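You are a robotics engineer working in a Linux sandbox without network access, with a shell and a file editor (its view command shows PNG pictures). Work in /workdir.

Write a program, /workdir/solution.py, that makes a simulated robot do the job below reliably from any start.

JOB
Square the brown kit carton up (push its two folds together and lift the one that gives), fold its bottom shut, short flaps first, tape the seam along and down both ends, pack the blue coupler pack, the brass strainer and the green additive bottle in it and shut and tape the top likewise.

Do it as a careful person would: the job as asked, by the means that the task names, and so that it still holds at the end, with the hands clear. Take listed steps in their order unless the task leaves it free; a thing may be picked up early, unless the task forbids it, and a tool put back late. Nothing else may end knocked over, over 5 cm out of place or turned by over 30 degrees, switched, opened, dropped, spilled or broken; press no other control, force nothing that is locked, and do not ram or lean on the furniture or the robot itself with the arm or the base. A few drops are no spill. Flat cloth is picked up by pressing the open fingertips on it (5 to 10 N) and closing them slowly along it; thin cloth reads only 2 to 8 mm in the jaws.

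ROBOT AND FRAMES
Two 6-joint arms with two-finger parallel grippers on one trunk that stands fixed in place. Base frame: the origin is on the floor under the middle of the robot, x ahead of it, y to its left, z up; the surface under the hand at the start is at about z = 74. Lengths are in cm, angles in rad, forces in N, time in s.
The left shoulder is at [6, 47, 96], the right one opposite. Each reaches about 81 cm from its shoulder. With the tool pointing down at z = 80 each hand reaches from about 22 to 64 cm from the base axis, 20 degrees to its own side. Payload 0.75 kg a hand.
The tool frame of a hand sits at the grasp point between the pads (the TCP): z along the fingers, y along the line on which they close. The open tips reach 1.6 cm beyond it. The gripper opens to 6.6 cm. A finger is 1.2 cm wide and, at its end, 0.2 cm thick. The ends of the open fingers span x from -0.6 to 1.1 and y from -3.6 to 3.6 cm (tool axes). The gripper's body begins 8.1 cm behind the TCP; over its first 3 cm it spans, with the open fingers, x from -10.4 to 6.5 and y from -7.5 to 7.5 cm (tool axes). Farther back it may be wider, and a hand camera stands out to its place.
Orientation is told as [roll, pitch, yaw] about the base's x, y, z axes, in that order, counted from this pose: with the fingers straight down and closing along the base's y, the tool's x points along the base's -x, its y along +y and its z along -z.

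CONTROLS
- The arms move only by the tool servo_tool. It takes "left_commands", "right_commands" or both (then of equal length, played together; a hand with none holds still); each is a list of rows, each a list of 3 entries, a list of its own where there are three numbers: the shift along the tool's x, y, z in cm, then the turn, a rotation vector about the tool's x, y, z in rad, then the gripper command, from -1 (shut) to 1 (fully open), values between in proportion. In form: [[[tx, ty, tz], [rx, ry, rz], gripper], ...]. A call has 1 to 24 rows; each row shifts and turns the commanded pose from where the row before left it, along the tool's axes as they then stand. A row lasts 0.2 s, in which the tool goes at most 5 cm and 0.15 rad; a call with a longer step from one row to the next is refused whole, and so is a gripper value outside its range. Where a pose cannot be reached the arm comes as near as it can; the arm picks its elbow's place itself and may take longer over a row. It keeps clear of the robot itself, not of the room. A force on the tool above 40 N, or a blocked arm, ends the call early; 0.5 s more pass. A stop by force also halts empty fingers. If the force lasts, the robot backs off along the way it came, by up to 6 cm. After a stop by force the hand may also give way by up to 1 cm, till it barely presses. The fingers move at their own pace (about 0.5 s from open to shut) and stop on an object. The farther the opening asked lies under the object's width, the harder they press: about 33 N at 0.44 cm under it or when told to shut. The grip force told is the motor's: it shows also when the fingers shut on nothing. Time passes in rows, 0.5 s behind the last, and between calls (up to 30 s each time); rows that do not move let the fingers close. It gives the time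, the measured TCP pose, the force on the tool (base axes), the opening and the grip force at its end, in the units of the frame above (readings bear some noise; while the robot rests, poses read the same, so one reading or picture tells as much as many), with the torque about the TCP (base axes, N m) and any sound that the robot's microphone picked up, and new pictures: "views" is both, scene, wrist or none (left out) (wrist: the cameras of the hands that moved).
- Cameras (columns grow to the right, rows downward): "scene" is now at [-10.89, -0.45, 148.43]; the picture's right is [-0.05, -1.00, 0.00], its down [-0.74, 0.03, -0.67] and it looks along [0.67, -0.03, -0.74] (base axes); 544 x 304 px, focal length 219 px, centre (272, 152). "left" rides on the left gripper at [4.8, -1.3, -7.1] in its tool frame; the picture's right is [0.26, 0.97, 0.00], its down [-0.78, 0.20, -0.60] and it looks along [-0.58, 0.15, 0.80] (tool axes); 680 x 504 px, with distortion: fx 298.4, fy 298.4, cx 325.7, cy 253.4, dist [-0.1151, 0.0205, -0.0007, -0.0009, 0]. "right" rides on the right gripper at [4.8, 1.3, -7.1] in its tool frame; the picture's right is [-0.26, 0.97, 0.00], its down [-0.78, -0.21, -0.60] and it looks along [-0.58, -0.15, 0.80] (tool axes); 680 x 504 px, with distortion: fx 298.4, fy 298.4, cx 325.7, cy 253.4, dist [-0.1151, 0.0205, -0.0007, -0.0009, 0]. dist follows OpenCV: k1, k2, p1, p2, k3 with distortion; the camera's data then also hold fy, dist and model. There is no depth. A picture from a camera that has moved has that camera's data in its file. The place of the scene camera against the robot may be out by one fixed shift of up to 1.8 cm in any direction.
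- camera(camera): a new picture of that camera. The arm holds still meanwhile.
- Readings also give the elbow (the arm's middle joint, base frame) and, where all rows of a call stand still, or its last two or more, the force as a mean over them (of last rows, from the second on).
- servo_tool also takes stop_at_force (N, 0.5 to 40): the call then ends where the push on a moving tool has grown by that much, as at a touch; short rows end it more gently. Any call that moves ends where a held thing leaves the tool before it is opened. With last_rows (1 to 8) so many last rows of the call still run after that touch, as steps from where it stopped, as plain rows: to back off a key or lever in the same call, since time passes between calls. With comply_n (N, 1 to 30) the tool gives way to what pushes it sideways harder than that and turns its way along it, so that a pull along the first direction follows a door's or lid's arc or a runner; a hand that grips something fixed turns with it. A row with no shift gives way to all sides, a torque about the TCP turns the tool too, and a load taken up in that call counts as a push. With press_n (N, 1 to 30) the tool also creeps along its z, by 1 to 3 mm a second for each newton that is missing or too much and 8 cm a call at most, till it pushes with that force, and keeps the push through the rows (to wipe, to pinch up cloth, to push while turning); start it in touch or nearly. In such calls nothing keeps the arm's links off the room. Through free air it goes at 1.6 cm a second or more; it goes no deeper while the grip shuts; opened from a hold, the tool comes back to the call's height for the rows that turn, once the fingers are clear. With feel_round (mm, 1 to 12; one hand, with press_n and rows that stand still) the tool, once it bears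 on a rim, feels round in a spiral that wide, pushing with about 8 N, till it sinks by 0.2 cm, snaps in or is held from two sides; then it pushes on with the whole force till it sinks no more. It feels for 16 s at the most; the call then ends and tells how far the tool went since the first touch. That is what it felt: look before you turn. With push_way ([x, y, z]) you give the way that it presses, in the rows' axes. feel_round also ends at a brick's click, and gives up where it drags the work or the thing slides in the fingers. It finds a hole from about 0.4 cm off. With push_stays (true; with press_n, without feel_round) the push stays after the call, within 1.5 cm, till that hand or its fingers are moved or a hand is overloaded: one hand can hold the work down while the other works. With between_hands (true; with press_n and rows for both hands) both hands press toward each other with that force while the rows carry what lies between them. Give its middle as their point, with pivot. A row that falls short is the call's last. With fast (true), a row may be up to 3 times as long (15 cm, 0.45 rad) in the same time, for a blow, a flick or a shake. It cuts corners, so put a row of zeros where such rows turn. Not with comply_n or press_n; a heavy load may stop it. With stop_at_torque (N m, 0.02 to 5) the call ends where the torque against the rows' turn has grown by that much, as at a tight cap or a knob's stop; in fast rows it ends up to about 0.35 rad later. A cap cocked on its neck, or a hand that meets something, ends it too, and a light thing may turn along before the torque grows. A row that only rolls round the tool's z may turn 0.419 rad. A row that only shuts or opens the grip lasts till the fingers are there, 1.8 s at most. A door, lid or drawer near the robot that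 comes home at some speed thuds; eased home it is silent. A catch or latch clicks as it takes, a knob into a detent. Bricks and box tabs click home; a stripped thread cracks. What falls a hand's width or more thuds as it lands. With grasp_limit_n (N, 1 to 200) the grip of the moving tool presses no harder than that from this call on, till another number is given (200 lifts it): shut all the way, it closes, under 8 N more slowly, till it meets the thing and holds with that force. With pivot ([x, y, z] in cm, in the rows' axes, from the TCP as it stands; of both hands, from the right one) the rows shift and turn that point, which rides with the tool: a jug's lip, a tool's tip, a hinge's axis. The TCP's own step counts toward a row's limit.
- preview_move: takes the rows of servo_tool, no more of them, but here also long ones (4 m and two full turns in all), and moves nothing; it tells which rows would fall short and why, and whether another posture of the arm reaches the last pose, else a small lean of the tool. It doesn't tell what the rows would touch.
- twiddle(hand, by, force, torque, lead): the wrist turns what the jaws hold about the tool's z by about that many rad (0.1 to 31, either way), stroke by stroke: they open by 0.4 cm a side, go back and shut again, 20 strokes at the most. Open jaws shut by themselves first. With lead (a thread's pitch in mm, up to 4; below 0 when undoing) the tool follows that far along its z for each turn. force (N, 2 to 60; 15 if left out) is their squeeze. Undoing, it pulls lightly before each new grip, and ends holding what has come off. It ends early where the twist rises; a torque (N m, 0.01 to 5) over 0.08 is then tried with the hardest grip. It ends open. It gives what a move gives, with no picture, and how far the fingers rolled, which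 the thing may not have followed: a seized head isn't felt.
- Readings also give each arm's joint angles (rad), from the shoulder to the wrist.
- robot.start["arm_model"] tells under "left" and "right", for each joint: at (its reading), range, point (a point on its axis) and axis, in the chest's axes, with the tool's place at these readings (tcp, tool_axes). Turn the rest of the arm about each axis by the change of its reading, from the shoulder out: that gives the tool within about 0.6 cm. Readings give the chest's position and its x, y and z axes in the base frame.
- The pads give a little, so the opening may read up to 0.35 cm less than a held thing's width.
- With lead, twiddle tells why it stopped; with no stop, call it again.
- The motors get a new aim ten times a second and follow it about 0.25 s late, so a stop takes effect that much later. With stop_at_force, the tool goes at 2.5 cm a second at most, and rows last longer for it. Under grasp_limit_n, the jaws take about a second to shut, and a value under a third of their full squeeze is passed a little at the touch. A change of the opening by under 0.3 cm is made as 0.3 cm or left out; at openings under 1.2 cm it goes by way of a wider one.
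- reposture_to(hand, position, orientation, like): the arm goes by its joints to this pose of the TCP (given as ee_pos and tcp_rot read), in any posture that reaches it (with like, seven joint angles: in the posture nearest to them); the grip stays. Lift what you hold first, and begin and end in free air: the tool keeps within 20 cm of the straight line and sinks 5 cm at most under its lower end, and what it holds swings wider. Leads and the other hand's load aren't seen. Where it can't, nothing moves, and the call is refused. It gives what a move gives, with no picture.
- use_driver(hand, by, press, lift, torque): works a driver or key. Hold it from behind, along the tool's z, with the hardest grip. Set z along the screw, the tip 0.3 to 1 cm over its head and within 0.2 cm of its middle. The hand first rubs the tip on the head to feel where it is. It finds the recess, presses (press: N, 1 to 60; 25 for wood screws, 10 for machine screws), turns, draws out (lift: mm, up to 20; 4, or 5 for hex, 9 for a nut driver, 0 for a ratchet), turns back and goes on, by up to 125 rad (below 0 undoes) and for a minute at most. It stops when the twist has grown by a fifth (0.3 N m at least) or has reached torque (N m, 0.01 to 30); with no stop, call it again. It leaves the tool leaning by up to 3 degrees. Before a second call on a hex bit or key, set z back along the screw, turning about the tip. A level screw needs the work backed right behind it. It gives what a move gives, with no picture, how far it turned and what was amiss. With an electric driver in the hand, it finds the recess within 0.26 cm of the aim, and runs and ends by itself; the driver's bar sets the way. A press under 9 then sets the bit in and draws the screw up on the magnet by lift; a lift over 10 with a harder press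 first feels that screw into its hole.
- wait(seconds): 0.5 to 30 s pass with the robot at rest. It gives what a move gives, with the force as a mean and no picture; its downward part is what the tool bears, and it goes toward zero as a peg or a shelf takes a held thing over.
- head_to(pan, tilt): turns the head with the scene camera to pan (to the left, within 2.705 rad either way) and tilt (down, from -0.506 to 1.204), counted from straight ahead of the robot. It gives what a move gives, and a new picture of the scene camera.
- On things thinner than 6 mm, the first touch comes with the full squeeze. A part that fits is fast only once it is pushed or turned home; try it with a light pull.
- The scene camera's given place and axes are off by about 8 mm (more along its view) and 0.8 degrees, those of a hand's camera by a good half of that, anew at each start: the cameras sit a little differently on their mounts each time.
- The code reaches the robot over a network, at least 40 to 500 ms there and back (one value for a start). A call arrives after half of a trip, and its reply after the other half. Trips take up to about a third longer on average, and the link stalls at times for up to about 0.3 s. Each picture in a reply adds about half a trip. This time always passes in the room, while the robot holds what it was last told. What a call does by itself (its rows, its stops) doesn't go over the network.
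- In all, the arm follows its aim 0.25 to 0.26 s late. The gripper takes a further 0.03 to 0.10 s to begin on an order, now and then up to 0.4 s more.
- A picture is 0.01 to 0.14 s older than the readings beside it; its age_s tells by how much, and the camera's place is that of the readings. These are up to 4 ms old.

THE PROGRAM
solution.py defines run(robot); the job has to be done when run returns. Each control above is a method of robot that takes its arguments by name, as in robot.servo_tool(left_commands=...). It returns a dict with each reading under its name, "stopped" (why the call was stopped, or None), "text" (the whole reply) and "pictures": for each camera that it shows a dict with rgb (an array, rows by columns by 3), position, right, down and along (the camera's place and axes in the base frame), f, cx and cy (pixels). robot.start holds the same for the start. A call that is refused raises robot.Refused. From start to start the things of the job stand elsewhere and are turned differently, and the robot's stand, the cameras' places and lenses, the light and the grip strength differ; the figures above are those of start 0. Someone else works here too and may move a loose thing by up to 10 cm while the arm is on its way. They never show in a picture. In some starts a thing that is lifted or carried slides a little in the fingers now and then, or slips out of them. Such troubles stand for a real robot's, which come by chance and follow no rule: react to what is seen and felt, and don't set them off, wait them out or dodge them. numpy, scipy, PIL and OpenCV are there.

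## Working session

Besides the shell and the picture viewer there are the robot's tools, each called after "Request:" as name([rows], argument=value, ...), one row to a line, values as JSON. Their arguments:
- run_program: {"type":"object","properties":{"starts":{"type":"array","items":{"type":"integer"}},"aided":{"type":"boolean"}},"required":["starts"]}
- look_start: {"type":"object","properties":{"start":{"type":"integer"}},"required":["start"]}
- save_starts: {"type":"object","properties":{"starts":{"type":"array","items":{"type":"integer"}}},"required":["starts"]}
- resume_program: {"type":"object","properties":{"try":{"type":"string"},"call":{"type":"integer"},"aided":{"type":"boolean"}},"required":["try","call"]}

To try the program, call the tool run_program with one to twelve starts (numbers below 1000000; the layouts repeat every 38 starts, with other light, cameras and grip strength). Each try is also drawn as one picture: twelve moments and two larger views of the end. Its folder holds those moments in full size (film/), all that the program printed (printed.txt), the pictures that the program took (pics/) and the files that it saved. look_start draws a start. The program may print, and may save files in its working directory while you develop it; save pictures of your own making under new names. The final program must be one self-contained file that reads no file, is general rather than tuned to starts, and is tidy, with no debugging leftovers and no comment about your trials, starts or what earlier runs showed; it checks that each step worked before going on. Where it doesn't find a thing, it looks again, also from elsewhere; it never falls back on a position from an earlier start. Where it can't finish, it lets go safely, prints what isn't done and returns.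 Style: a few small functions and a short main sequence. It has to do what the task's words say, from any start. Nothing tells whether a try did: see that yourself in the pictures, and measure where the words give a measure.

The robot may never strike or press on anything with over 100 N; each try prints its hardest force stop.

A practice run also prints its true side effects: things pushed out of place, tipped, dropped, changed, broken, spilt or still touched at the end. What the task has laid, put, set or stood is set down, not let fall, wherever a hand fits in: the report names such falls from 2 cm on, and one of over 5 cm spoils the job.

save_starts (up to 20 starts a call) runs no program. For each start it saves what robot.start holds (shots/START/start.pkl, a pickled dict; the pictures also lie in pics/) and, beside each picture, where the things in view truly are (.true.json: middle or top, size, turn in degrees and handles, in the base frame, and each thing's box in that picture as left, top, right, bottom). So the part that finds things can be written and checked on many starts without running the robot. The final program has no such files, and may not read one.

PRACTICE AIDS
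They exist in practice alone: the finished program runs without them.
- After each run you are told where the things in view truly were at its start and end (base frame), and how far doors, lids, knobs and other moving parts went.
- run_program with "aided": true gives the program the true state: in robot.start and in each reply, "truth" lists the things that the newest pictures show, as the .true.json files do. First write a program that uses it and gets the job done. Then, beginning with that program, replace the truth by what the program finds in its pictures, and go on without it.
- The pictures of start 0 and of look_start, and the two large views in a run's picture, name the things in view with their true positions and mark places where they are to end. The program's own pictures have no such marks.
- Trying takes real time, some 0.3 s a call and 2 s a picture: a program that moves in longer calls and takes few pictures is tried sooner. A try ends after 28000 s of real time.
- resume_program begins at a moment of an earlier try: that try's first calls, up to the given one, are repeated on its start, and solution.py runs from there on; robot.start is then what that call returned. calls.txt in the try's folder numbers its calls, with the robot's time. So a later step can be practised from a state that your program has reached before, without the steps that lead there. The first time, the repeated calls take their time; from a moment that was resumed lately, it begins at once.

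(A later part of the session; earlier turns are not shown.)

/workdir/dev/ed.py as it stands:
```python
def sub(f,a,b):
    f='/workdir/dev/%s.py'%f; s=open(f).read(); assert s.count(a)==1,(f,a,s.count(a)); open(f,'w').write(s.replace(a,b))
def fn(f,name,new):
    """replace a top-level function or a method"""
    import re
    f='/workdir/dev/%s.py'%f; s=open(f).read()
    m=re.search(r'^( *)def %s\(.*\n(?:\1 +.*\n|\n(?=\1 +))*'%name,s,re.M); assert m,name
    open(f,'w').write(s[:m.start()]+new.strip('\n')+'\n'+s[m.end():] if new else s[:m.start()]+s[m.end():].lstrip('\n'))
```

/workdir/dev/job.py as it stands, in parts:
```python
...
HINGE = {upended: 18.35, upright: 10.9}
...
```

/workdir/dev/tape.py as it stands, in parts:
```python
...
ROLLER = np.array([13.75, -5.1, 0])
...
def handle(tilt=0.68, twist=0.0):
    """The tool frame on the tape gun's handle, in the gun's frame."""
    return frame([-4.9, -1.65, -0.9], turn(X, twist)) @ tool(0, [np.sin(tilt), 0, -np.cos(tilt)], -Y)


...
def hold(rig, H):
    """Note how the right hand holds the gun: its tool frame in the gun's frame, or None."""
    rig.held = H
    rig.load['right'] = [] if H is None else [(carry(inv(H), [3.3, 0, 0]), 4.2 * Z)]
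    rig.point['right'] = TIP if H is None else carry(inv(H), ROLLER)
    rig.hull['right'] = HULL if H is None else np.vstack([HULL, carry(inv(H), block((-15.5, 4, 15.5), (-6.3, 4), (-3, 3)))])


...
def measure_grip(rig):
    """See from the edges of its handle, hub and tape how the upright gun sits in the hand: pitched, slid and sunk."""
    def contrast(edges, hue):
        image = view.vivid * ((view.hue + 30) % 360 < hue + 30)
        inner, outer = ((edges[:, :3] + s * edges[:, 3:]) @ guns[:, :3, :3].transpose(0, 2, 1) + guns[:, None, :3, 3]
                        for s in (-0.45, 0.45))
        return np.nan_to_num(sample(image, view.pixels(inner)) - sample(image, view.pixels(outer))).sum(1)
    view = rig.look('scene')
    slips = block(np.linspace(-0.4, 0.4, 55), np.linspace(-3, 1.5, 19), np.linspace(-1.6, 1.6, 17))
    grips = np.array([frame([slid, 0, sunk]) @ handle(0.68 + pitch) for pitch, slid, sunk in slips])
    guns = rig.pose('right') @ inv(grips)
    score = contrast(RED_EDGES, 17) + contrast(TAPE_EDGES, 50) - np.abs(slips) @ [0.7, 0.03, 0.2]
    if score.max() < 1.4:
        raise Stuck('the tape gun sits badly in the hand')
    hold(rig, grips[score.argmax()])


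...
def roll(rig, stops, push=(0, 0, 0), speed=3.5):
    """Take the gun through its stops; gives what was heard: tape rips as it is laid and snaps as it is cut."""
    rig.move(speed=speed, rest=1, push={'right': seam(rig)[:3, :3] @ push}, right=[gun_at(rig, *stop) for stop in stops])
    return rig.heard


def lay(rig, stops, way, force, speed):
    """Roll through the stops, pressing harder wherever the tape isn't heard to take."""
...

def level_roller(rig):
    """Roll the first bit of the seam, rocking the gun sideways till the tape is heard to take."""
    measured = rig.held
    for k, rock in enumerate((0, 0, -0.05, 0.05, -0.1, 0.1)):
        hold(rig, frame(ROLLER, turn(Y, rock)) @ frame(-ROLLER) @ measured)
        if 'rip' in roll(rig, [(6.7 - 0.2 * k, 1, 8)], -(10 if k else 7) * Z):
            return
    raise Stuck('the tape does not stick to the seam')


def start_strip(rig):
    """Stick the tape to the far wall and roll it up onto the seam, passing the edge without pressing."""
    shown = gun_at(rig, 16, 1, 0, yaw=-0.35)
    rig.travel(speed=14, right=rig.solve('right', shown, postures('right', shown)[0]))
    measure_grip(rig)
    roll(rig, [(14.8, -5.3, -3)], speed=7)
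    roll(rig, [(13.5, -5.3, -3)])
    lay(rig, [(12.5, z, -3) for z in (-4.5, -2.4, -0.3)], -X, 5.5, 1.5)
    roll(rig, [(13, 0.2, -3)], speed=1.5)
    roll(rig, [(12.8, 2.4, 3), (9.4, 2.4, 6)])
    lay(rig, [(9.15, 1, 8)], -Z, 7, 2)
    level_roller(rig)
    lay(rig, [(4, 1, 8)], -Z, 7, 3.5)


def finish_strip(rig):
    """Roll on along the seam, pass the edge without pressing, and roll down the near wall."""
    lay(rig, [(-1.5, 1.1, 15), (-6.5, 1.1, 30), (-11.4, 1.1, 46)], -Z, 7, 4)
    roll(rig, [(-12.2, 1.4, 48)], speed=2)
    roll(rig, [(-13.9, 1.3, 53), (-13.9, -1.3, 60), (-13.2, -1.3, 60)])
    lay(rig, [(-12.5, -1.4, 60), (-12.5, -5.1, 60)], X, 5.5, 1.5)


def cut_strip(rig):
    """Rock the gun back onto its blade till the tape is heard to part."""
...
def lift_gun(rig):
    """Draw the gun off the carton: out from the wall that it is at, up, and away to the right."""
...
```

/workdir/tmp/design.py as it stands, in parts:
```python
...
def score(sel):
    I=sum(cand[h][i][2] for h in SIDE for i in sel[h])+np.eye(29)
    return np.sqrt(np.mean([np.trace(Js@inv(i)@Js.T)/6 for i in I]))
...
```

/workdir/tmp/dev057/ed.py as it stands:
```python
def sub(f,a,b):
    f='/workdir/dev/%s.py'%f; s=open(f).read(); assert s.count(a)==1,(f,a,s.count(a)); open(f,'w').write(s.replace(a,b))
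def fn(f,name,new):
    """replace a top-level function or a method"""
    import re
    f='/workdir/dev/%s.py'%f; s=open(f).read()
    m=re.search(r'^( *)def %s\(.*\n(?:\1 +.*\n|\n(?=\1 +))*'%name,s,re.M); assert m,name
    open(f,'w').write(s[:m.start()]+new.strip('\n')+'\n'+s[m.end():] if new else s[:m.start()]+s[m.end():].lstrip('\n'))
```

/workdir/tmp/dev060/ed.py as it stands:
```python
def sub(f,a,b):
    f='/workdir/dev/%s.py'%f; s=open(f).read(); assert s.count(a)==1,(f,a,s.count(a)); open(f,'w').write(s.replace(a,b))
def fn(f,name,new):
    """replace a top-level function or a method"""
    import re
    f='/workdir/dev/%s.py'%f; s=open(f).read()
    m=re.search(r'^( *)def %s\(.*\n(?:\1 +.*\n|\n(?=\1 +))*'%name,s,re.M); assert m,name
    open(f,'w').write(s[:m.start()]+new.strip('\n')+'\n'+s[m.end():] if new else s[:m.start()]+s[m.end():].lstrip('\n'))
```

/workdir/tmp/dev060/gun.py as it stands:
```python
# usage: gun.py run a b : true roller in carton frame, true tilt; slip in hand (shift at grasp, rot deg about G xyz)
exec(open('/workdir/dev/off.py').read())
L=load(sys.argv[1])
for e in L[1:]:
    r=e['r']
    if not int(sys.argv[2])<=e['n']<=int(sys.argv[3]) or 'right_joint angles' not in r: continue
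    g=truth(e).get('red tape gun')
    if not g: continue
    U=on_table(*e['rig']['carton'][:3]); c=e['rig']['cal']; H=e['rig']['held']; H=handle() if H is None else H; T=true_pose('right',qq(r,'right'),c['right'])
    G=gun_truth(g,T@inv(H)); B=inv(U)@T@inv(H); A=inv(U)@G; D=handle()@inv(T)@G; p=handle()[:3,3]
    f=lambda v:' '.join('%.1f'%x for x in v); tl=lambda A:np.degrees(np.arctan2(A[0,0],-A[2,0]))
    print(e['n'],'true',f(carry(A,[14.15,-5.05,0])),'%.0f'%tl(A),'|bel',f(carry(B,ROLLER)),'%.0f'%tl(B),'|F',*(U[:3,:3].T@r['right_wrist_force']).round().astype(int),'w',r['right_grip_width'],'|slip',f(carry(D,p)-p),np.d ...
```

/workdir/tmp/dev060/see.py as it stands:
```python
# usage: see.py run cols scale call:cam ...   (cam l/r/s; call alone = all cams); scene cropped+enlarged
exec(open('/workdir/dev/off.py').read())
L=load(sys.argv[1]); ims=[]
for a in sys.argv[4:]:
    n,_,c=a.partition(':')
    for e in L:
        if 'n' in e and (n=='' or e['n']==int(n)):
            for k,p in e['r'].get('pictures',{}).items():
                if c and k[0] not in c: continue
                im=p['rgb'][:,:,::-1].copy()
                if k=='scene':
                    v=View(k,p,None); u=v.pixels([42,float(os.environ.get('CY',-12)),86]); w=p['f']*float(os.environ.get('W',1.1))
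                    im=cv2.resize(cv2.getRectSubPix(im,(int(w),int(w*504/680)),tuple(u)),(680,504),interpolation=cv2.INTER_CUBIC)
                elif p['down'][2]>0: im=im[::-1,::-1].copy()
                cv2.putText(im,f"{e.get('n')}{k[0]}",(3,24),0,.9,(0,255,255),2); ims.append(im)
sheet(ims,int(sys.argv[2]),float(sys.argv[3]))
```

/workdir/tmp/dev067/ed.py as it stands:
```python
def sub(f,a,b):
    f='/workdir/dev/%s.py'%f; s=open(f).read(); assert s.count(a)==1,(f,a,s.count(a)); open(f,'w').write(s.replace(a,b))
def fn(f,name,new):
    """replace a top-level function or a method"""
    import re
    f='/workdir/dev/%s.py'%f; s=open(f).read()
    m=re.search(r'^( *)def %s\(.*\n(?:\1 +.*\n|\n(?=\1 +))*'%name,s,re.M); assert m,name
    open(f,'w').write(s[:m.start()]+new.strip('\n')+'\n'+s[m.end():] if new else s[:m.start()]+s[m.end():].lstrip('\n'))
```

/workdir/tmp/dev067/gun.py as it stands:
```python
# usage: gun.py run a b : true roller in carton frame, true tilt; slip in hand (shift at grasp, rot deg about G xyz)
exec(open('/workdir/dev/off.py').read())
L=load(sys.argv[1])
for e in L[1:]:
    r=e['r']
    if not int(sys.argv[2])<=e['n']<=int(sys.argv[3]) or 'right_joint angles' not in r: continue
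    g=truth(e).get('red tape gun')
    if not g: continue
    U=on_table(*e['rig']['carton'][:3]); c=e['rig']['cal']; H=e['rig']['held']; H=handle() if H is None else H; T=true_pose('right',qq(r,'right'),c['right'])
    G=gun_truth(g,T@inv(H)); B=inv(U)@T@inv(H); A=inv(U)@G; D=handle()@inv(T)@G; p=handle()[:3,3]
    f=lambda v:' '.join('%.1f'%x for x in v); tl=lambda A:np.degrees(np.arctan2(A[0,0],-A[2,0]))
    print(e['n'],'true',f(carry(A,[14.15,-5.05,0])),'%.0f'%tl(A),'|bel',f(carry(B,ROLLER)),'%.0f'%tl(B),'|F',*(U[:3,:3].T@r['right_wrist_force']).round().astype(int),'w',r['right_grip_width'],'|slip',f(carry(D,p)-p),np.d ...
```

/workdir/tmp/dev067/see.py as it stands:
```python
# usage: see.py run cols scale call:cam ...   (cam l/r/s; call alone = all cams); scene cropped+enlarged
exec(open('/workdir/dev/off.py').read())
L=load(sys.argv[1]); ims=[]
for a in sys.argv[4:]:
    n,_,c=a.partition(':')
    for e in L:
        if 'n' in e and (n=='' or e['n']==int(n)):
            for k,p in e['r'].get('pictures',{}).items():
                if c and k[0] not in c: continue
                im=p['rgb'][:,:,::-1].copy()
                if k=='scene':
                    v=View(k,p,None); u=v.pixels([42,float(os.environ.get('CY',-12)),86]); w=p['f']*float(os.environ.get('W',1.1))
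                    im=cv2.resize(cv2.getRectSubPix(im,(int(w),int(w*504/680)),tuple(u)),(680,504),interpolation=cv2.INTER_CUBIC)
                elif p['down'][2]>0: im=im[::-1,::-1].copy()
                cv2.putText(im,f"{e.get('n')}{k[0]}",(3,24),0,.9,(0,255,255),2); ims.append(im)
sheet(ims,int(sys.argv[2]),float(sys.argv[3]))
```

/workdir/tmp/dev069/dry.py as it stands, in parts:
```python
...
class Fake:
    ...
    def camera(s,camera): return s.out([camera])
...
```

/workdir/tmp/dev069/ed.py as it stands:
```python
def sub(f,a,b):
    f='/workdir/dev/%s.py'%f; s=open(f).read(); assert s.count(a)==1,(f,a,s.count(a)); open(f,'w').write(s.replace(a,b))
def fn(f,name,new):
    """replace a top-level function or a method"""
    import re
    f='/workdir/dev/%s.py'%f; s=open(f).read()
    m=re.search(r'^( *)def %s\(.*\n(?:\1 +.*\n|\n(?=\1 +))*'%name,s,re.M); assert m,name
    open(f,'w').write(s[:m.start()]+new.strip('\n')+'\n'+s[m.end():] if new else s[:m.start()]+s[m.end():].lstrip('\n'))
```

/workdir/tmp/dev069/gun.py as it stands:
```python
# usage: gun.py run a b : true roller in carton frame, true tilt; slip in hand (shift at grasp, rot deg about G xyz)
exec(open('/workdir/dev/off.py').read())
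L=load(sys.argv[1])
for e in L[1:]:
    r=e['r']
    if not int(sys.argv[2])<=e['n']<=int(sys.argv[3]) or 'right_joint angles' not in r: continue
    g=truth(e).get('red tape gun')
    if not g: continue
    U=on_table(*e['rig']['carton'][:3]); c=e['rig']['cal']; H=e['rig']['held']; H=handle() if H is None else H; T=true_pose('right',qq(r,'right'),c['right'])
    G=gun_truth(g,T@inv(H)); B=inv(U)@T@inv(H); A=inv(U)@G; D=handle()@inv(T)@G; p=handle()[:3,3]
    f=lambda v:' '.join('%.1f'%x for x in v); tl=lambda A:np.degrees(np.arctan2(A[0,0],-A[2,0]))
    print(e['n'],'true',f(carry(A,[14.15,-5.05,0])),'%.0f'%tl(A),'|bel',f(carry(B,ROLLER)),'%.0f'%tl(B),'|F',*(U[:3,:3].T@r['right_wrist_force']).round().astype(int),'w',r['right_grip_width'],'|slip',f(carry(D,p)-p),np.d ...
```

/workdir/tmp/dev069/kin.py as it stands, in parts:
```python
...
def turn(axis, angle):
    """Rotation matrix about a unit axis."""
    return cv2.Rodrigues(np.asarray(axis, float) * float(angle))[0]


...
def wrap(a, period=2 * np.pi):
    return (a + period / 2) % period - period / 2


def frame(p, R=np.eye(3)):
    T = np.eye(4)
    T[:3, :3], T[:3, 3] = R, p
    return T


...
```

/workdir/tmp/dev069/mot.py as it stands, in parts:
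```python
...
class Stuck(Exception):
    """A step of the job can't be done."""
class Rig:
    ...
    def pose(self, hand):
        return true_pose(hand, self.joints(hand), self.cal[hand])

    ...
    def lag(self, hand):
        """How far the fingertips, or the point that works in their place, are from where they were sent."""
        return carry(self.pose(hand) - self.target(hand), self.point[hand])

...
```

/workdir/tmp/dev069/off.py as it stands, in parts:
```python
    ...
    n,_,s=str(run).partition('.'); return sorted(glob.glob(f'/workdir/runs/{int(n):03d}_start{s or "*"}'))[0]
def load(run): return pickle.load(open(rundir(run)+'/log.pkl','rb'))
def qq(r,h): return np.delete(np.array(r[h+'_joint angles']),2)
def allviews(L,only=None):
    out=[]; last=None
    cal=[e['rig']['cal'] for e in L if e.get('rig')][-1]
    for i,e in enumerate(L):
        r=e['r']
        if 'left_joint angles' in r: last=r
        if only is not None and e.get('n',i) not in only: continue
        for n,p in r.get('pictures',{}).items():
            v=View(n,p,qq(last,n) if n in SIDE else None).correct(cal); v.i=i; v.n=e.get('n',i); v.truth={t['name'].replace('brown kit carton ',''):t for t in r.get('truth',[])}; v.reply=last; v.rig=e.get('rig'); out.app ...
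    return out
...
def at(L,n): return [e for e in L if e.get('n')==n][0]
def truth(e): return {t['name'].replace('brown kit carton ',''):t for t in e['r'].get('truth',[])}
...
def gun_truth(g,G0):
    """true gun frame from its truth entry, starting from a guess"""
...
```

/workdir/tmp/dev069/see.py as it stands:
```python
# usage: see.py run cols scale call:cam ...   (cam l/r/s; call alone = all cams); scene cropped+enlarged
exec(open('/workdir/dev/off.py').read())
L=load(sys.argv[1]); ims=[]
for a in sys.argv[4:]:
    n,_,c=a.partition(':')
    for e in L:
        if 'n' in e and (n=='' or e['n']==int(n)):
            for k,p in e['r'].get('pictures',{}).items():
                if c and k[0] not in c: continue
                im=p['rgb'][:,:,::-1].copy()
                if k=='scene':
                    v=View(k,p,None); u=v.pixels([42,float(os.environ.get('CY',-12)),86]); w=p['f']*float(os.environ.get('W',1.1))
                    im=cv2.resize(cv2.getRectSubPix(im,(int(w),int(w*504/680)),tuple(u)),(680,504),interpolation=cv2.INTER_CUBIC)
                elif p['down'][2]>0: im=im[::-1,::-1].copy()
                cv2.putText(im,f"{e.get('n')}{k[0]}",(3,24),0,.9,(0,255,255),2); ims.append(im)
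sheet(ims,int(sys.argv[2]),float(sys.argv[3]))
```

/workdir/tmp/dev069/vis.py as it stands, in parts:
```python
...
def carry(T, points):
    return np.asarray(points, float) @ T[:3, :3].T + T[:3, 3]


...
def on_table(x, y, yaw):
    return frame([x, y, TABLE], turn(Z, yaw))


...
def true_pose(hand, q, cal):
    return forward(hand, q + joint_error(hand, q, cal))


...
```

```bash
cd /workdir && python3 dev/gun.py 70.54 240 257 | cut -d'|' -f1,2,3,4 | sed 's/|slip[^]]*]//'; cat > tmp/r4.py <<'E'
# near edge: true roller relative to true carton; believed
exec(open('/workdir/dev/off.py').read())
for d in sorted(sum((glob.glob(a) for a in sys.argv[1:]),[])):
    L=pickle.load(open(d+'/log.pkl','rb'))
    for i,e in enumerate(L[2:-1],2):
        st=e['rig']
        if st['held'] is None or st['carton'] is None: continue
        U=on_table(*st['carton'][:3])
        if (U[:3,0]@st['push']['right'])>3 and np.linalg.norm(L[i-1]['rig']['push']['right'])<1:
            S=U@frame((HINGE[globals()[st['shape']]]+.55)*Z); o=[]; j=i-3
            goal=lambda x: carry(inv(S)@true_pose('right',x['rig']['goal']['right'],st['cal']['right'])@inv(st['held']),ROLLER)
            while goal(L[j])[0]<-8: j-=1
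            for x in (L[j],L[j+1],L[i-1],L[i]):
                T=true_pose('right',qq(x['r'],'right'),st['cal']['right'])@inv(st['held']); g=truth(x).get('red tape gun')
                if not g: break
                p=carry(inv(S)@gun_truth(g,T),[14.15,-5.05,0]); b=carry(inv(S)@T,ROLLER); o.append((p,b,x['r'].get('heard','')))
            else:
                dx=-12.56-o[-1][0][0]; dz=1.2-o[0][0][2]
                print(d[6:].replace('_start','.'),st['shape'][2],*['| %.1f,%.1f b%.1f,%.1f%s'%(p[0]+dx,p[2]+dz,b[0],b[2],'' if 'rip' in h else '!') for p,b,h in o])
E
python3 tmp/r4.py 'runs/06[89]*' 'runs/070*'
```

```text
240 true 12.7 1.2 11.8 -3 |bel 13.4 0.2 13.0 -3 |F 5 6 -2 w 2.17  
241 true 12.4 1.5 12.2 -0 |bel 11.8 -0.1 13.8 -4 |F 6 3 -4 w 2.23  
242 true 12.1 0.6 12.2 0 |bel 11.3 0.1 13.9 -5 |F 9 6 -2 w 2.26  
243 true 12.0 0.7 12.1 1 |bel 10.7 0.1 14.0 -6 |F 8 2 -5 w 2.32  
244 true 11.7 1.4 15.0 0 |bel 10.5 0.6 16.9 -6 |F 3 -6 -7 w 2.32  rip
245 true 11.6 1.3 17.2 0 |bel 10.4 0.4 19.0 -6 |F 2 -5 -7 w 2.32  rip
246 true 12.4 1.3 18.0 -2 |bel 13.0 0.2 19.6 -3 |F -4 -6 -7 w 2.17  
247 true 9.2 1.4 20.1 7 |bel 9.4 0.4 21.6 6 |F 3 5 1 w 2.17  
248 true 9.1 1.4 20.0 9 |bel 9.4 0.5 21.5 9 |F 2 5 10 w 2.17  rip
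249 true 7.5 0.9 20.1 11 |bel 7.6 0.2 21.5 10 |F 2 3 10 w 2.17  rip
250 true 4.7 0.9 20.1 11 |bel 5.0 0.4 21.5 10 |F 3 3 11 w 2.17  rip
251 true 4.7 0.9 20.1 11 |bel 5.0 0.4 21.4 10 |F 3 4 10 w 2.17  
252 true 4.6 0.8 20.1 11 |bel 4.9 0.4 21.4 10 |F 3 3 9 w 2.17  
253 true -0.7 0.7 20.0 17 |bel -0.6 0.2 21.4 16 |F 2 3 8 w 2.17  rip, rip
254 true -4.3 0.7 20.1 35 |bel -5.6 0.3 20.8 32 |F 2 -4 4 w 2.23  rip, rip
255 true -9.7 0.5 20.2 50 |bel -11.1 0.1 20.4 47 |F 2 -4 0 w 2.23  rip, rip
256 true -11.3 0.6 20.1 49 |bel -12.2 0.1 20.8 48 |F 3 -4 -5 w 2.17  
257 true -13.4 0.4 16.3 58 |bel -13.9 -0.1 17.2 60 |F -6 3 -4 w 2.17  
68.41 e | -6.2,1.2 b-6.2,0.9 | -12.3,-0.1 b-12.3,-0.2 | -13.2,-0.9 b-13.1,-1.0! | -12.6,-1.6 b-12.2,-1.2
68.41 r | -5.7,1.2 b-5.9,1.5 | -10.7,1.2 b-11.1,1.3 | -12.9,-1.2 b-13.2,-0.9! | -12.6,-2.5 b-12.3,-1.6
68.43 e | -5.8,1.2 b-6.2,1.0 | -11.1,1.2 b-11.3,0.9 | -12.9,-0.8 b-13.1,-1.1! | -12.6,-2.0 b-12.0,-1.5
68.43 r | -6.2,1.2 b-6.2,1.0 | -12.2,0.4 b-12.2,0.1 | -13.5,-0.6 b-13.3,-0.9! | -12.6,-1.7 b-12.0,-1.5
68.44 e | -5.2,1.2 b-6.1,1.1 | -10.2,1.3 b-11.5,0.9 | -12.6,-1.0 b-13.6,-1.3! | -12.6,-2.6 b-12.3,-1.7
68.44 r | -5.3,1.2 b-6.0,1.4 | -10.0,1.3 b-11.1,1.3 | -12.5,-0.8 b-13.5,-0.9! | -12.6,-2.4 b-12.4,-1.4
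68.46 e | -5.6,1.2 b-6.3,1.0 | -10.7,1.2 b-11.2,1.0 | -12.8,-1.0 b-13.0,-1.1! | -12.6,-2.2 b-12.2,-1.6
68.46 r | -5.3,1.2 b-5.8,1.3 | -10.7,1.2 b-11.1,1.0 | -13.1,-1.2 b-13.4,-1.2! | -12.6,-2.1 b-12.5,-1.7
68.51 e | -5.6,1.2 b-5.8,1.5 | -12.6,-0.3 b-12.4,0.1 | -13.5,-1.8 b-13.2,-1.3! | -12.6,-2.3 b-12.0,-1.3
68.51 r | -6.1,1.2 b-5.9,1.7 | -12.6,-0.5 b-12.3,0.0 | -13.3,-1.5 b-13.1,-0.7! | -12.6,-2.5 b-11.9,-1.3
68.60 e | -5.3,1.2 b-5.8,1.0 | -10.2,1.3 b-11.1,0.9 | -12.5,-1.3 b-13.1,-1.6! | -12.6,-2.7 b-12.2,-1.9
68.63 e | -9.3,1.2 b-7.5,-1.7! | -14.6,1.4 b-12.8,-1.6! | -15.1,1.9 b-13.3,-1.1! | -12.6,1.9 b-10.8,-1.2!
69.55 e | -4.8,1.2 b-5.9,1.4 | -10.1,1.2 b-11.3,1.2 | -12.4,-1.2 b-13.5,-1.3! | -12.6,-3.0 b-12.2,-1.5
69.55 r | -5.5,1.2 b-6.0,1.5 | -10.5,1.1 b-11.1,1.1 | -12.8,-1.1 b-13.2,-1.0! | -12.6,-2.6 b-12.2,-1.7
69.60 e | -5.4,1.2 b-6.1,1.3 | -10.5,1.2 b-11.3,1.1 | -12.8,-1.3 b-13.4,-1.3! | -12.6,-2.4 b-12.3,-1.5
69.60 r | -4.9,1.2 b-5.9,1.2! | -10.0,1.3 b-11.3,0.9! | -12.9,-0.8 b-13.3,-0.9! | -12.6,-2.2 b-12.1,-1.5!
69.60 r | -5.8,1.2 b-6.0,1.2 | -10.9,1.2 b-11.2,1.1 | -13.2,-1.2 b-13.4,-1.2! | -12.6,-2.3 b-12.3,-1.7
69.63 e | -5.4,1.2 b-5.9,1.1 | -10.5,1.2 b-11.0,0.9 | -12.8,-1.1 b-13.2,-1.3! | -12.6,-2.5 b-11.9,-1.7
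69.63 r | -6.1,1.2 b-6.3,1.0 | -12.2,0.5 b-12.2,0.2 | -13.4,-0.7 b-13.2,-1.0! | -12.6,-1.9 b-12.0,-1.5
69.73 e | -6.4,1.2 b-6.3,1.0 | -12.4,-0.0 b-12.2,-0.2 | -13.4,-0.8 b-13.1,-1.1! | -12.6,-2.1 b-11.8,-1.6
69.73 r | -6.2,1.2 b-6.1,1.4 | -12.6,-0.3 b-12.4,-0.1 | -13.2,-1.2 b-13.1,-1.0! | -12.6,-2.4 b-11.9,-1.6
70.39 e | -5.4,1.2 b-6.1,1.1 | -10.6,1.2 b-11.4,1.0 | -12.5,-1.0 b-13.3,-1.2! | -12.6,-2.6 b-12.2,-1.6
70.39 r | -5.5,1.2 b-5.9,1.4 | -10.3,1.2 b-11.0,1.2 | -12.6,-1.0 b-13.1,-1.0! | -12.6,-2.9 b-12.1,-1.6!
70.39 r | -5.6,1.2 b-6.0,1.2 | -10.6,1.3 b-11.1,1.1 | -12.7,-1.0 b-13.0,-1.1! | -12.6,-2.5 b-11.9,-1.5!
70.39 r | -5.8,1.2 b-6.3,1.3 | -10.8,1.1 b-11.3,1.1 | -12.8,-0.9 b-13.3,-0.9! | -12.6,-2.6 b-12.1,-1.6!
70.39 r | -5.7,1.2 b-6.1,1.3 | -10.7,1.1 b-11.3,1.0 | -12.5,-0.8 b-13.1,-0.9! | -12.6,-2.6 b-12.0,-1.5!
70.42 e | -5.5,1.2 b-6.5,0.8 | -10.6,1.2 b-11.4,0.6 | -12.7,-1.3 b-13.0,-1.6! | -12.6,-3.1 b-11.3,-1.5!
70.42 r | -5.6,1.2 b-6.4,1.2 | -10.8,1.2 b-11.6,1.0 | -13.1,-0.8 b-13.3,-0.8! | -12.6,-3.0 b-11.5,-1.4!
70.47 e | -5.5,1.2 b-5.9,1.4 | -10.7,1.2 b-11.2,1.4 | -12.7,-1.5 b-13.1,-1.2! | -12.6,-2.6 b-12.2,-1.6
70.47 r | -5.6,1.2 b-5.8,1.2 | -10.6,1.2 b-11.0,1.0 | -13.2,-1.4 b-13.2,-1.4! | -12.6,-2.6 b-12.1,-1.9
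70.49 e | -5.9,1.2 b-5.9,1.0 | -12.5,0.1 b-12.3,0.0 | -13.4,-0.8 b-13.2,-1.0! | -12.6,-1.8 b-11.9,-1.4
70.49 r | -6.0,1.2 b-6.0,1.1 | -11.9,0.8 b-11.9,0.8 | -13.4,-1.3 b-13.3,-1.3! | -12.6,-2.3 b-11.8,-1.5
70.50 e | -6.0,1.2 b-6.5,0.9 | -11.8,0.6 b-12.3,0.2 | -13.0,-1.1 b-13.1,-1.3! | -12.6,-2.1 b-11.9,-1.5
70.50 r | -5.9,1.2 b-6.3,1.0 | -11.9,0.5 b-12.2,0.3 | -13.1,-1.0 b-13.3,-1.0! | -12.6,-2.4 b-12.1,-1.6
70.54 e | -3.6,1.2 b-5.6,1.9 | -9.0,1.2 b-11.1,1.5 | -12.7,-2.6 b-13.9,-1.7! | -12.6,-4.0 b-12.4,-1.7
70.54 e | -4.1,1.2 b-5.8,1.8 | -9.4,1.2 b-11.2,1.3 | -12.5,-2.3 b-13.5,-1.7! | -12.6,-3.6 b-12.4,-1.6
```

```bash
cd /workdir && cat > tmp/r5.py <<'E'
exec(open('/workdir/dev/off.py').read())
for d in sorted(sum((glob.glob(a) for a in sys.argv[1:]),[])):
    L=pickle.load(open(d+'/log.pkl','rb'))
    for i,e in enumerate(L[2:-1],2):
        st=e['rig']
        if st['held'] is None or st['carton'] is None: continue
        U=on_table(*st['carton'][:3])
        if (U[:3,0]@st['push']['right'])>3 and np.linalg.norm(L[i-1]['rig']['push']['right'])<1:
            S=U@frame((HINGE[globals()[st['shape']]]+.55)*Z); o=[]
            for x in L[i:i+5]:
                if np.linalg.norm(x['rig']['push']['right'])<5.2: break
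                T=true_pose('right',qq(x['r'],'right'),st['cal']['right'])@inv(st['held']); g=truth(x).get('red tape gun')
                if not g: break
                A=inv(S)@gun_truth(g,T); p=carry(A,[14.15,-5.05,0]); c=truth(x).get('brown kit carton'); cy=np.degrees(wrap(np.radians(c['yaw'])-st['carton'][2],np.pi)) if c else np.nan
                o.append('%.1f,%.1f,%.1f t%.0f w%.0f c%.0f%s'%(*p,np.degrees(np.arctan2(A[0,0],-A[2,0])),np.degrees(np.arcsin(A[0,2])),cy,'' if 'rip' in x['r'].get('heard','') else '!'))
            print(d[6:].replace('_start','.'),st['shape'][2],' | '.join(o[:1]+o[2:-1]+o[-1:] if '!' in o[0] else o[:1]))
E
python3 tmp/r5.py 'runs/069*' 'runs/070*'
```

```text
69.55 e -12.5,-0.5,-3.0 t54 w-3 c0
69.55 r -12.2,-0.0,-2.7 t56 w-0 c1
69.60 e -12.3,-0.2,-2.4 t58 w-2 c-1
69.60 r -12.2,-2.8,-2.1 t58 w-10 c-1! | -12.3,-3.9,-2.3 t56 w-16 c-1! | -12.3,-4.6,-5.3 t56 w-19 c-1!
69.60 r -12.1,-0.7,-2.3 t59 w-3 c-1
69.63 e -11.8,0.0,-2.6 t57 w-3 c-1
69.63 r -11.7,0.2,-1.8 t59 w-1 c-0
69.73 e -12.1,-0.4,-2.1 t59 w-2 c-0
69.73 r -11.9,-0.4,-2.3 t59 w0 c0
70.39 e -12.8,-0.6,-2.6 t55 w-2 c-1
70.39 r -12.4,-0.7,-2.9 t54 w-1 c-0! | -12.5,-0.7,-3.1 t54 w-1 c-0! | -12.5,-0.7,-6.3 t53 w-2 c-0!
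70.39 r -12.3,-0.6,-2.5 t56 w-0 c-0! | -12.5,-0.6,-3.0 t54 w-1 c-0! | -12.5,-0.7,-6.1 t54 w-2 c-0!
70.39 r -12.6,-0.7,-2.7 t55 w-0 c-0! | -12.6,-0.6,-3.0 t54 w-1 c-0! | -12.6,-0.8,-6.1 t54 w-2 c-0!
70.39 r -12.6,-0.8,-2.6 t55 w-0 c-0! | -12.5,-0.9,-2.9 t54 w-1 c-0! | -12.5,-0.9,-6.1 t54 w-1 c-0!
70.42 e -11.6,-0.8,-3.1 t56 w-5 c-1! | -11.8,-1.1,-3.5 t54 w-7 c-1 | -11.8,-1.8,-6.8 t53 w-11 c-1!
70.42 r -11.4,-0.5,-3.0 t56 w-2 c-1! | -11.5,-1.5,-3.4 t54 w-8 c-1 | -11.5,-2.0,-6.7 t53 w-11 c-1!
70.47 e -12.7,0.3,-2.6 t57 w-2 c1
70.47 r -12.5,0.0,-2.6 t59 w1 c0
70.49 e -11.7,-0.3,-1.9 t59 w-1 c-1
70.49 r -11.6,0.1,-2.3 t58 w1 c-1
70.50 e -12.5,-0.4,-2.1 t58 w-2 c-0
70.50 r -12.5,-0.4,-2.4 t58 w-1 c-1
70.54 e -13.3,0.3,-4.0 t54 w-1 c2
70.54 e -13.2,0.0,-3.5 t54 w-1 c2
```

```bash
cd /workdir && python3 - <<'E'
exec(open('/workdir/dev/off.py').read())
for run,a,b in(('70.39',326,350),('70.39',403,428),('70.42',168,196),('70.50',326,347)):
    L=load(run); print(run,*['%d:%s'%(e['n'],e['r']['heard'].replace(' ','')) for e in L[1:] if a<=e['n']<=b and 'heard' in e['r']])
print(at(load('70.39'),345)['r']['text'][:1500])
E
python3 dev/tails.py 70.39 70.42 70.50 70.54
```

```text
70.39 330:rip,snap,rip 331:rip 332:rip 335:rip 336:rip 337:rip 340:rip,rip 341:rip,rip 342:rip 349:snap
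70.39 406:rip 407:rip 408:rip 411:rip 412:rip 413:rip 416:rip,rip 417:rip,rip 418:rip 426:snap
70.42 170:rip 171:rip 174:rip 175:rip 176:rip 179:rip,rip 180:rip,rip 181:rip,rip 186:rip 192:snap
70.50 328:rip 329:rip 330:rip 333:rip 334:rip 335:rip 338:rip,rip 339:rip,rip 340:rip 343:rip 344:rip 345:snap,rip 346:snap
t: 707.5
left_ee_pos: [39.66, 1.18, 86.82]
left_tcp_rot: [0.002, -0.614, -2.043]
left_wrist_force: [1.0, -0.7, 24.6]
left_wrist_torque: [-0.23, -0.38, -0.14]
left_grip_width: 6.52
left_grasp_force: 0.0
left_joint angles: [0.742, 0.745, 0.0, 1.196, 0.665, 1.117, -1.58]
left_elbow: [24.17, 30.3, 114.01]
right_ee_pos: [13.29, 7.31, 95.49]
right_tcp_rot: [-1.129, -0.338, 1.768]
right_wrist_force: [-6.0, 8.6, -4.3]
right_wrist_torque: [0.4, 0.88, -0.12]
right_grip_width: 2.28
right_grasp_force: 32.9
right_joint angles: [1.773, 0.616, 0.0, 1.421, -1.251, 1.262, 0.756]
right_elbow: [1.49, -25.32, 117.0]
right joints allow a turn about the tool's z of: [2.269, -3.665]
chest position: [-0.03, 0.01, 96.0]
chest axes: [[1.0, 0.0, 0.0004], [0.0, 1.0, -0.0001], [-0.0004, 0.0001, 1.0]]
head pan, tilt: [-0.098, 0.761]
```

View /workdir/tmp/a.png

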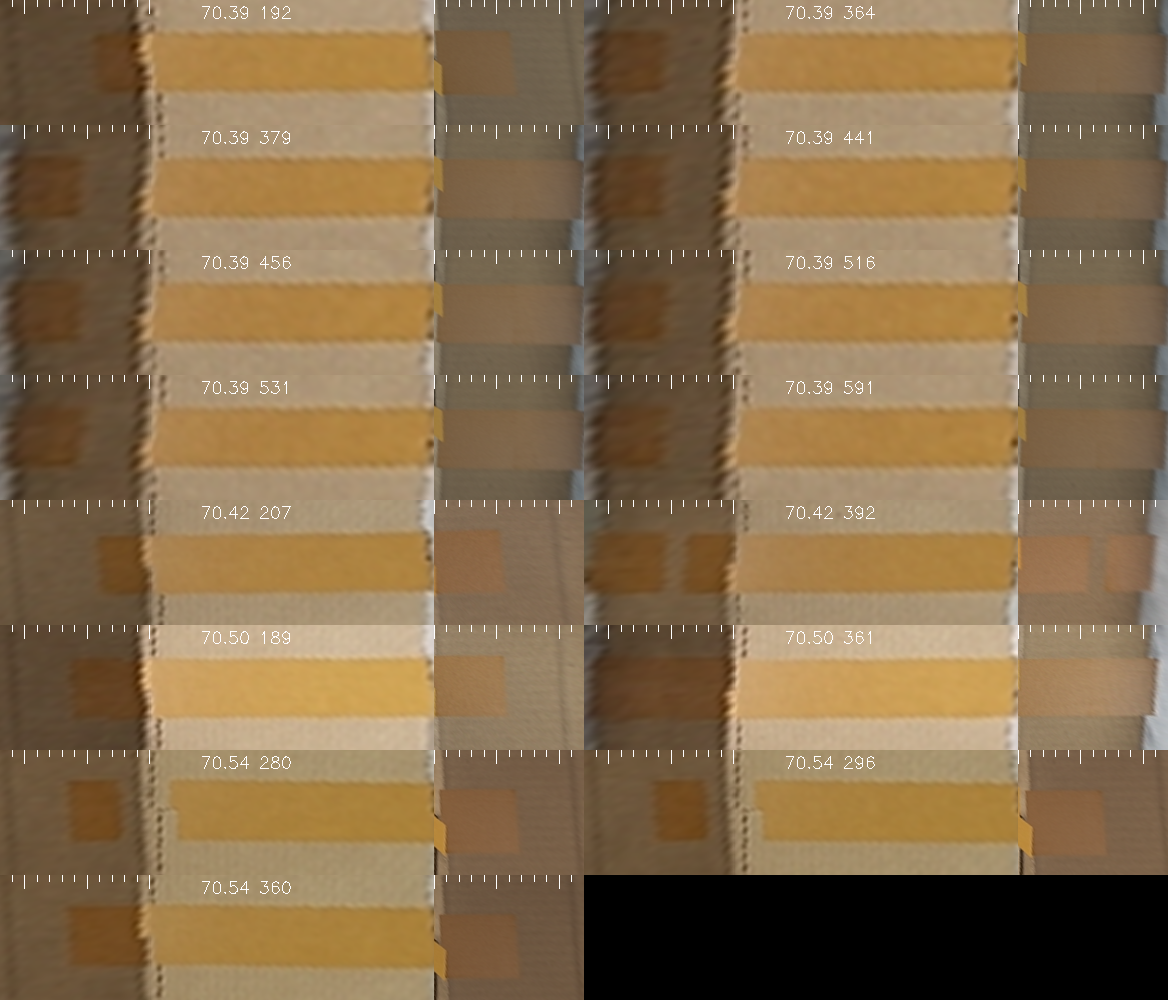

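```bash
cd /workdir && cat > tmp/r6.py <<'E'
exec(open('/workdir/dev/off.py').read())
for d in sorted(sum((glob.glob(a) for a in sys.argv[1:]),[])):
    L=pickle.load(open(d+'/log.pkl','rb')); o=[]
    for i,e in enumerate(L[2:-1],2):
        st=e['rig']
        if st['held'] is None or st['carton'] is None or abs(st['push']['right'][2]+7)>.1: continue
        S=on_table(*st['carton'][:3])@frame((HINGE[globals()[st['shape']]]+.55)*Z)
        g=carry(inv(S)@true_pose('right',st['goal']['right'],st['cal']['right'])@inv(st['held']),ROLLER)
        if 6<g[0]<7:
            b=carry(inv(S)@true_pose('right',qq(e['r'],'right'),st['cal']['right'])@inv(st['held']),ROLLER)
            o.append('%s lag %.2f slid %.2f sunk %.1f'%(st['shape'][2],b[2]-g[2],st['held'][0,3]+4.9,st['held'][2,3]+.9))
    print(d[6:].replace('_start','.'),' | '.join(o[:3]))
E
python3 tmp/r6.py 'runs/06[89]*' 'runs/070*'
```

```text
68.41 e lag -0.13 slid -0.25 sunk 0.2 | r lag 0.69 slid 0.50 sunk 0.0
68.43 e lag 0.17 slid 0.00 sunk -0.4 | r lag 0.29 slid 0.00 sunk -0.2
68.44 e lag 0.28 slid 0.25 sunk -0.6 | r lag 0.75 slid 0.75 sunk -0.4
68.46 e lag 0.15 slid 0.00 sunk -0.4 | r lag 0.46 slid 0.00 sunk -0.2
68.51 e lag 0.50 slid 0.00 sunk 0.0 | r lag 0.75 slid 0.00 sunk -0.2
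68.54 
68.60 e lag 0.03 slid 0.25 sunk -0.8
68.63 e lag -2.29 slid 0.25 sunk -0.8
69.54 
69.55 e lag 0.76 slid 0.50 sunk -0.4 | r lag 0.68 slid 0.50 sunk -0.4
69.60 e lag 0.43 slid 0.25 sunk -0.8 | r lag 0.68 slid 0.50 sunk -0.8 | r lag 0.23 slid 0.25 sunk -0.8
69.63 e lag 0.22 slid 0.00 sunk -0.8 | r lag -0.01 slid -0.25 sunk -0.6
69.73 e lag -0.04 slid -0.25 sunk -0.2 | r lag 0.35 slid 0.25 sunk -0.2
70.39 e lag 0.24 slid 0.00 sunk 0.2 | r lag 0.58 slid 0.50 sunk 0.2 | r lag 0.35 slid 0.00 sunk 0.2
70.42 e lag 0.18 slid -0.25 sunk -0.4 | r lag 0.39 slid 0.00 sunk -0.2
70.47 e lag 0.59 slid 0.50 sunk -0.4 | r lag 0.35 slid -0.25 sunk -0.4
70.49 e lag 0.12 slid -0.25 sunk 0.6 | r lag 0.14 slid -0.25 sunk 0.4
70.50 e lag -0.12 slid -0.50 sunk 0.0 | r lag 0.10 slid -0.25 sunk 0.0
70.54 e lag 1.55 slid 0.50 sunk -0.6 | e lag 1.29 slid 1.00 sunk -0.4
```

```bash
cd /workdir && python3 - <<'E'
exec(open('dev/ed.py').read())
sub('tape','''    grips = np.array([frame([slid, 0, sunk]) @ handle(0.68 + pitch) for pitch, slid, sunk in slips])
    guns = rig.pose('right') @ inv(grips)
''','''    guns = rig.pose('right') @ inv([frame([slid, 0, sunk]) @ handle(0.68 + pitch) for pitch, slid, sunk in slips])
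''')
sub('tape','''    hold(rig, grips[score.argmax()])''','''    pitch, slid, sunk = slips[score.argmax()]
    hold(rig, frame([slid * (abs(slid) > 1.1), 0, sunk]) @ handle(0.68 + pitch))''')
fn('tape','level_roller','''def level_roller(rig):
    """Roll the first bit of the seam, rocking the gun sideways till the tape is heard to take,
    and feel how far the roller stands out of the hand."""
    measured = rig.held
    for k, rock in enumerate((0, 0, -0.05, 0.05, -0.1, 0.1)):
        hold(rig, frame(ROLLER, turn(Y, rock)) @ frame(-ROLLER) @ measured)
        if 'rip' in roll(rig, [(6.7 - 0.2 * k, 1, 8)], -(10 if k else 7) * Z):
            hold(rig, frame((0.3 - rig.lag('right')[2]) * X) @ rig.held)
            return
    raise Stuck('the tape does not stick to the seam')
''')
sub('tape','[(12.8, 2.4, 3), (9.4, 2.4, 6)]','[(12.8, 2.7, 3), (9.4, 2.7, 6)]')
fn('tape','finish_strip','''def finish_strip(rig):
    """Roll on along the seam, pass the edge without pressing, and roll down the near wall."""
    lay(rig, [(-1.5, 1.1, 15), (-6.5, 1.1, 30), (-11.4, 1.1, 46)], -Z, 7, 4)
    roll(rig, [(-12.2, 1.4, 48)], speed=2)
    roll(rig, [(-13.9, 1.3, 58), (-13.9, -1.3, 74), (-13.2, -1.3, 74)], speed=5)
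    lay(rig, [(-12.5, -1.2, 74), (-12.5, -3.2, 71), (-12.5, -5.2, 66)], X, 6, 1.5)
''')
E
cat > dev/e27.py <<'E'

def main(rig,spy):
    finish_strip(rig); spy.camera(camera='scene')
    cut_strip(rig); lift_gun(rig); spy.camera(camera='scene')
E
./mk -r 70.39 339 e27
```

```text
resume runs/070_start39 339
dry done
```

Request:
resume_program(try="070_start39", call=339, aided=true)

```text
start 39: the program ran to its end; ended at 724 s after 16 calls; force stops 0; side effects: kit carton back top is still touched; kit gun is still touched; picture: runs/071_start39/film.png
truly, at the start (base frame, cm): brown kit carton middle [46.5, -10.3, 74.2], turned -77.0 degrees; blue coupler pack middle [36.0, 28.2, 75.7], turned -98.0 degrees; brown kit carton inside top [41.7, -11.5, 81.8], turned -77.0 degrees; brass strainer middle [37.2, 15.6, 75.2], turned -108.0 degrees; green additive bottle middle [52.7, 14.4, 77.9], turned 85.0 degrees; brown kit carton left bottom flap middle [36.9, -9.0, 74.8], turned to 0.0 degrees (shut 90.0, open 0.0); brown kit carton front bottom flap middle [37.4, -12.5, 74.2], turned to 0.0 degrees (shut 90.0, open 0.0); brown kit carton left wall middle [45.7, -6.9, 74.8], turned to 2.0 degrees (shut 90.0, open 0.0); brown kit carton back bottom flap middle [40.8, -27.1, 75.1], turned to 0.0 degrees (shut 90.0, open 0.0); brown kit carton back wall middle [50.0, -24.9, 75.1], turned to 178.0 degrees (shut 90.0, open 0.0); brown kit carton left top flap middle [54.4, -4.8, 74.8], turned to 0.0 degrees (shut 90.0, open 0.0); brown kit carton front top flap middle [55.6, -8.2, 74.2], turned to 0.0 degrees (shut 90.0, open 0.0); brown kit carton back top flap middle [59.1, -22.7, 75.1], turned to 0.0 degrees (shut 90.0, open 0.0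); leaflet middle [74.4, -14.7, 87.3], turned -88.0 degrees; red tape gun middle [41.4, -48.8, 76.9], turned 5.0 degrees
truly, at the end (base frame, cm): brown kit carton middle [34.7, -12.0, 79.7], turned 153.0 degrees; blue coupler pack middle [41.0, -9.2, 76.4], turned -115.0 degrees; brown kit carton inside top [38.1, -5.2, 74.8], turned 153.0 degrees; brass strainer middle [32.6, -6.8, 75.8], turned 158.0 degrees; green additive bottle middle [38.1, -2.5, 78.2], turned 68.0 degrees; brown kit carton back top flap middle [39.3, -1.4, 85.3], turned to 90.6 degrees (shut 90.0, open 0.0); red tape gun middle [24.8, -29.8, 110.1], turned -28.0 degrees; brown kit carton back wall middle [41.0, 2.0, 79.7], turned to 92.6 degrees (shut 90.0, open 0.0); brown kit carton right top flap middle [31.3, -1.6, 84.2], turned to 100.1 degrees (shut 90.0, open 0.0); brown kit carton front top flap middle [36.4, -8.6, 85.3], turned to 90.4 degrees (shut 90.0, open 0.0); brown kit carton left top flap middle [44.4, -8.5, 84.5], turned to 95.9 degrees (shut 90.0, open 0.0); brown kit carton back bottom flap middle [39.3, -1.5, 74.2], turned to 90.0 degrees (shut 90.0, open 0.0); brown kit carton right wall middle [27.8, 0.0, 79.7], turned to 87.4 degrees (shut 90.0, open 0.0); brown kit carton left wall middle [47.8, -10.1, 79.7], turned to 87.4 degrees (shut 90.0, open 0.0); brown kit carton left bottom flap middle [44.3, -8.5, 74.5], turned to 89.7 degrees (shut 90.0, open 0.0); brown kit carton front bottom flap middle [36.4, -8.6, 74.2], turned to 90.0 degrees (shut 90.0, open 0.0)
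truly, parts that move: brown kit carton left bottom flap turns from 90 (shut) to 0 (open) degrees: 0 at the start, 0 to 160.3 on the way, 89.7 at the end; brown kit carton front bottom flap turns from 90 (shut) to 0 (open) degrees: 0 at the start, 0 to 90.5 on the way, 90 at the end; brown kit carton left wall turns from 90 (shut) to 0 (open) degrees: 2 at the start, 2 to 135 on the way, 87.4 at the end; brown kit carton back bottom flap turns from 90 (shut) to 0 (open) degrees: 0 at the start, 0 to 90.4 on the way, 90 at the end; brown kit carton back wall turns from 90 (shut) to 0 (open) degrees: 178 at the start, 45 to 178 on the way, 92.6 at the end; brown kit carton left top flap turns from 90 (shut) to 0 (open) degrees: 0 at the start, 0 to 163.7 on the way, 95.9 at the end; brown kit carton front top flap turns from 90 (shut) to 0 (open) degrees: 0 at the start, -95.1 to 90.5 on the way, 90.4 at the end; brown kit carton back top flap turns from 90 (shut) to 0 (open) degrees: 0 at the start, -91.6 to 90.6 on the way, 90.6 at the end
```

```bash
cd /workdir && python3 dev/gun.py 71 342 355 | sed 's/|slip[^[]*//'; W=.9 CY=0 python3 dev/see.py 71 2 .8 :s
```

```text
342 true -10.2 -0.5 12.7 46 |bel -11.0 -0.1 12.7 46 |F 3 -4 1 w 2.19 [ 1 10  0] rip
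343 true -11.4 -0.4 13.0 47 |bel -12.1 -0.0 13.1 48 |F 3 -4 -4 w 2.19 [ 1 10 -1] 
344 true -12.5 -0.3 11.2 73 |bel -13.2 0.1 11.1 74 |F -2 0 -3 w 2.19 [ 0 10 -1] 
345 true -12.5 -0.5 9.5 69 |bel -12.5 -0.1 10.5 74 |F -10 3 -5 w 2.24 [ 0 10 -5] rip
346 true -12.4 -0.5 7.4 67 |bel -12.3 -0.1 8.5 72 |F -12 4 -5 w 2.26 [ 1 10 -6] 
347 true -12.5 -0.7 6.9 65 |bel -11.9 -0.2 8.5 72 |F -12 4 -5 w 2.32 [ 0 10 -7] 
348 true -12.5 -0.8 6.8 65 |bel -11.9 -0.3 8.4 72 |F -14 4 -6 w 2.32 [ 0 10 -7] 
349 true -12.3 -0.9 5.1 61 |bel -11.7 -0.3 6.6 68 |F -15 4 -5 w 2.34 [ 1  9 -7] 
351 true -12.3 -1.0 5.1 45 |bel -11.3 -0.3 6.4 52 |F -6 5 -6 w 2.34 [ 1  9 -7] 
352 true -12.7 -0.8 5.5 38 |bel -11.3 -0.3 6.6 45 |F -7 5 -4 w 2.34 [ 1  9 -8] snap
353 true -16.8 -0.1 7.2 37 |bel -15.8 0.1 8.1 43 |F 5 -4 -5 w 2.3 [ 0 11 -7] 
354 true 0.6 -27.4 21.1 24 |bel 1.2 -27.4 22.1 30 |F -2 2 -1 w 2.3 [-2 11 -6] 
```

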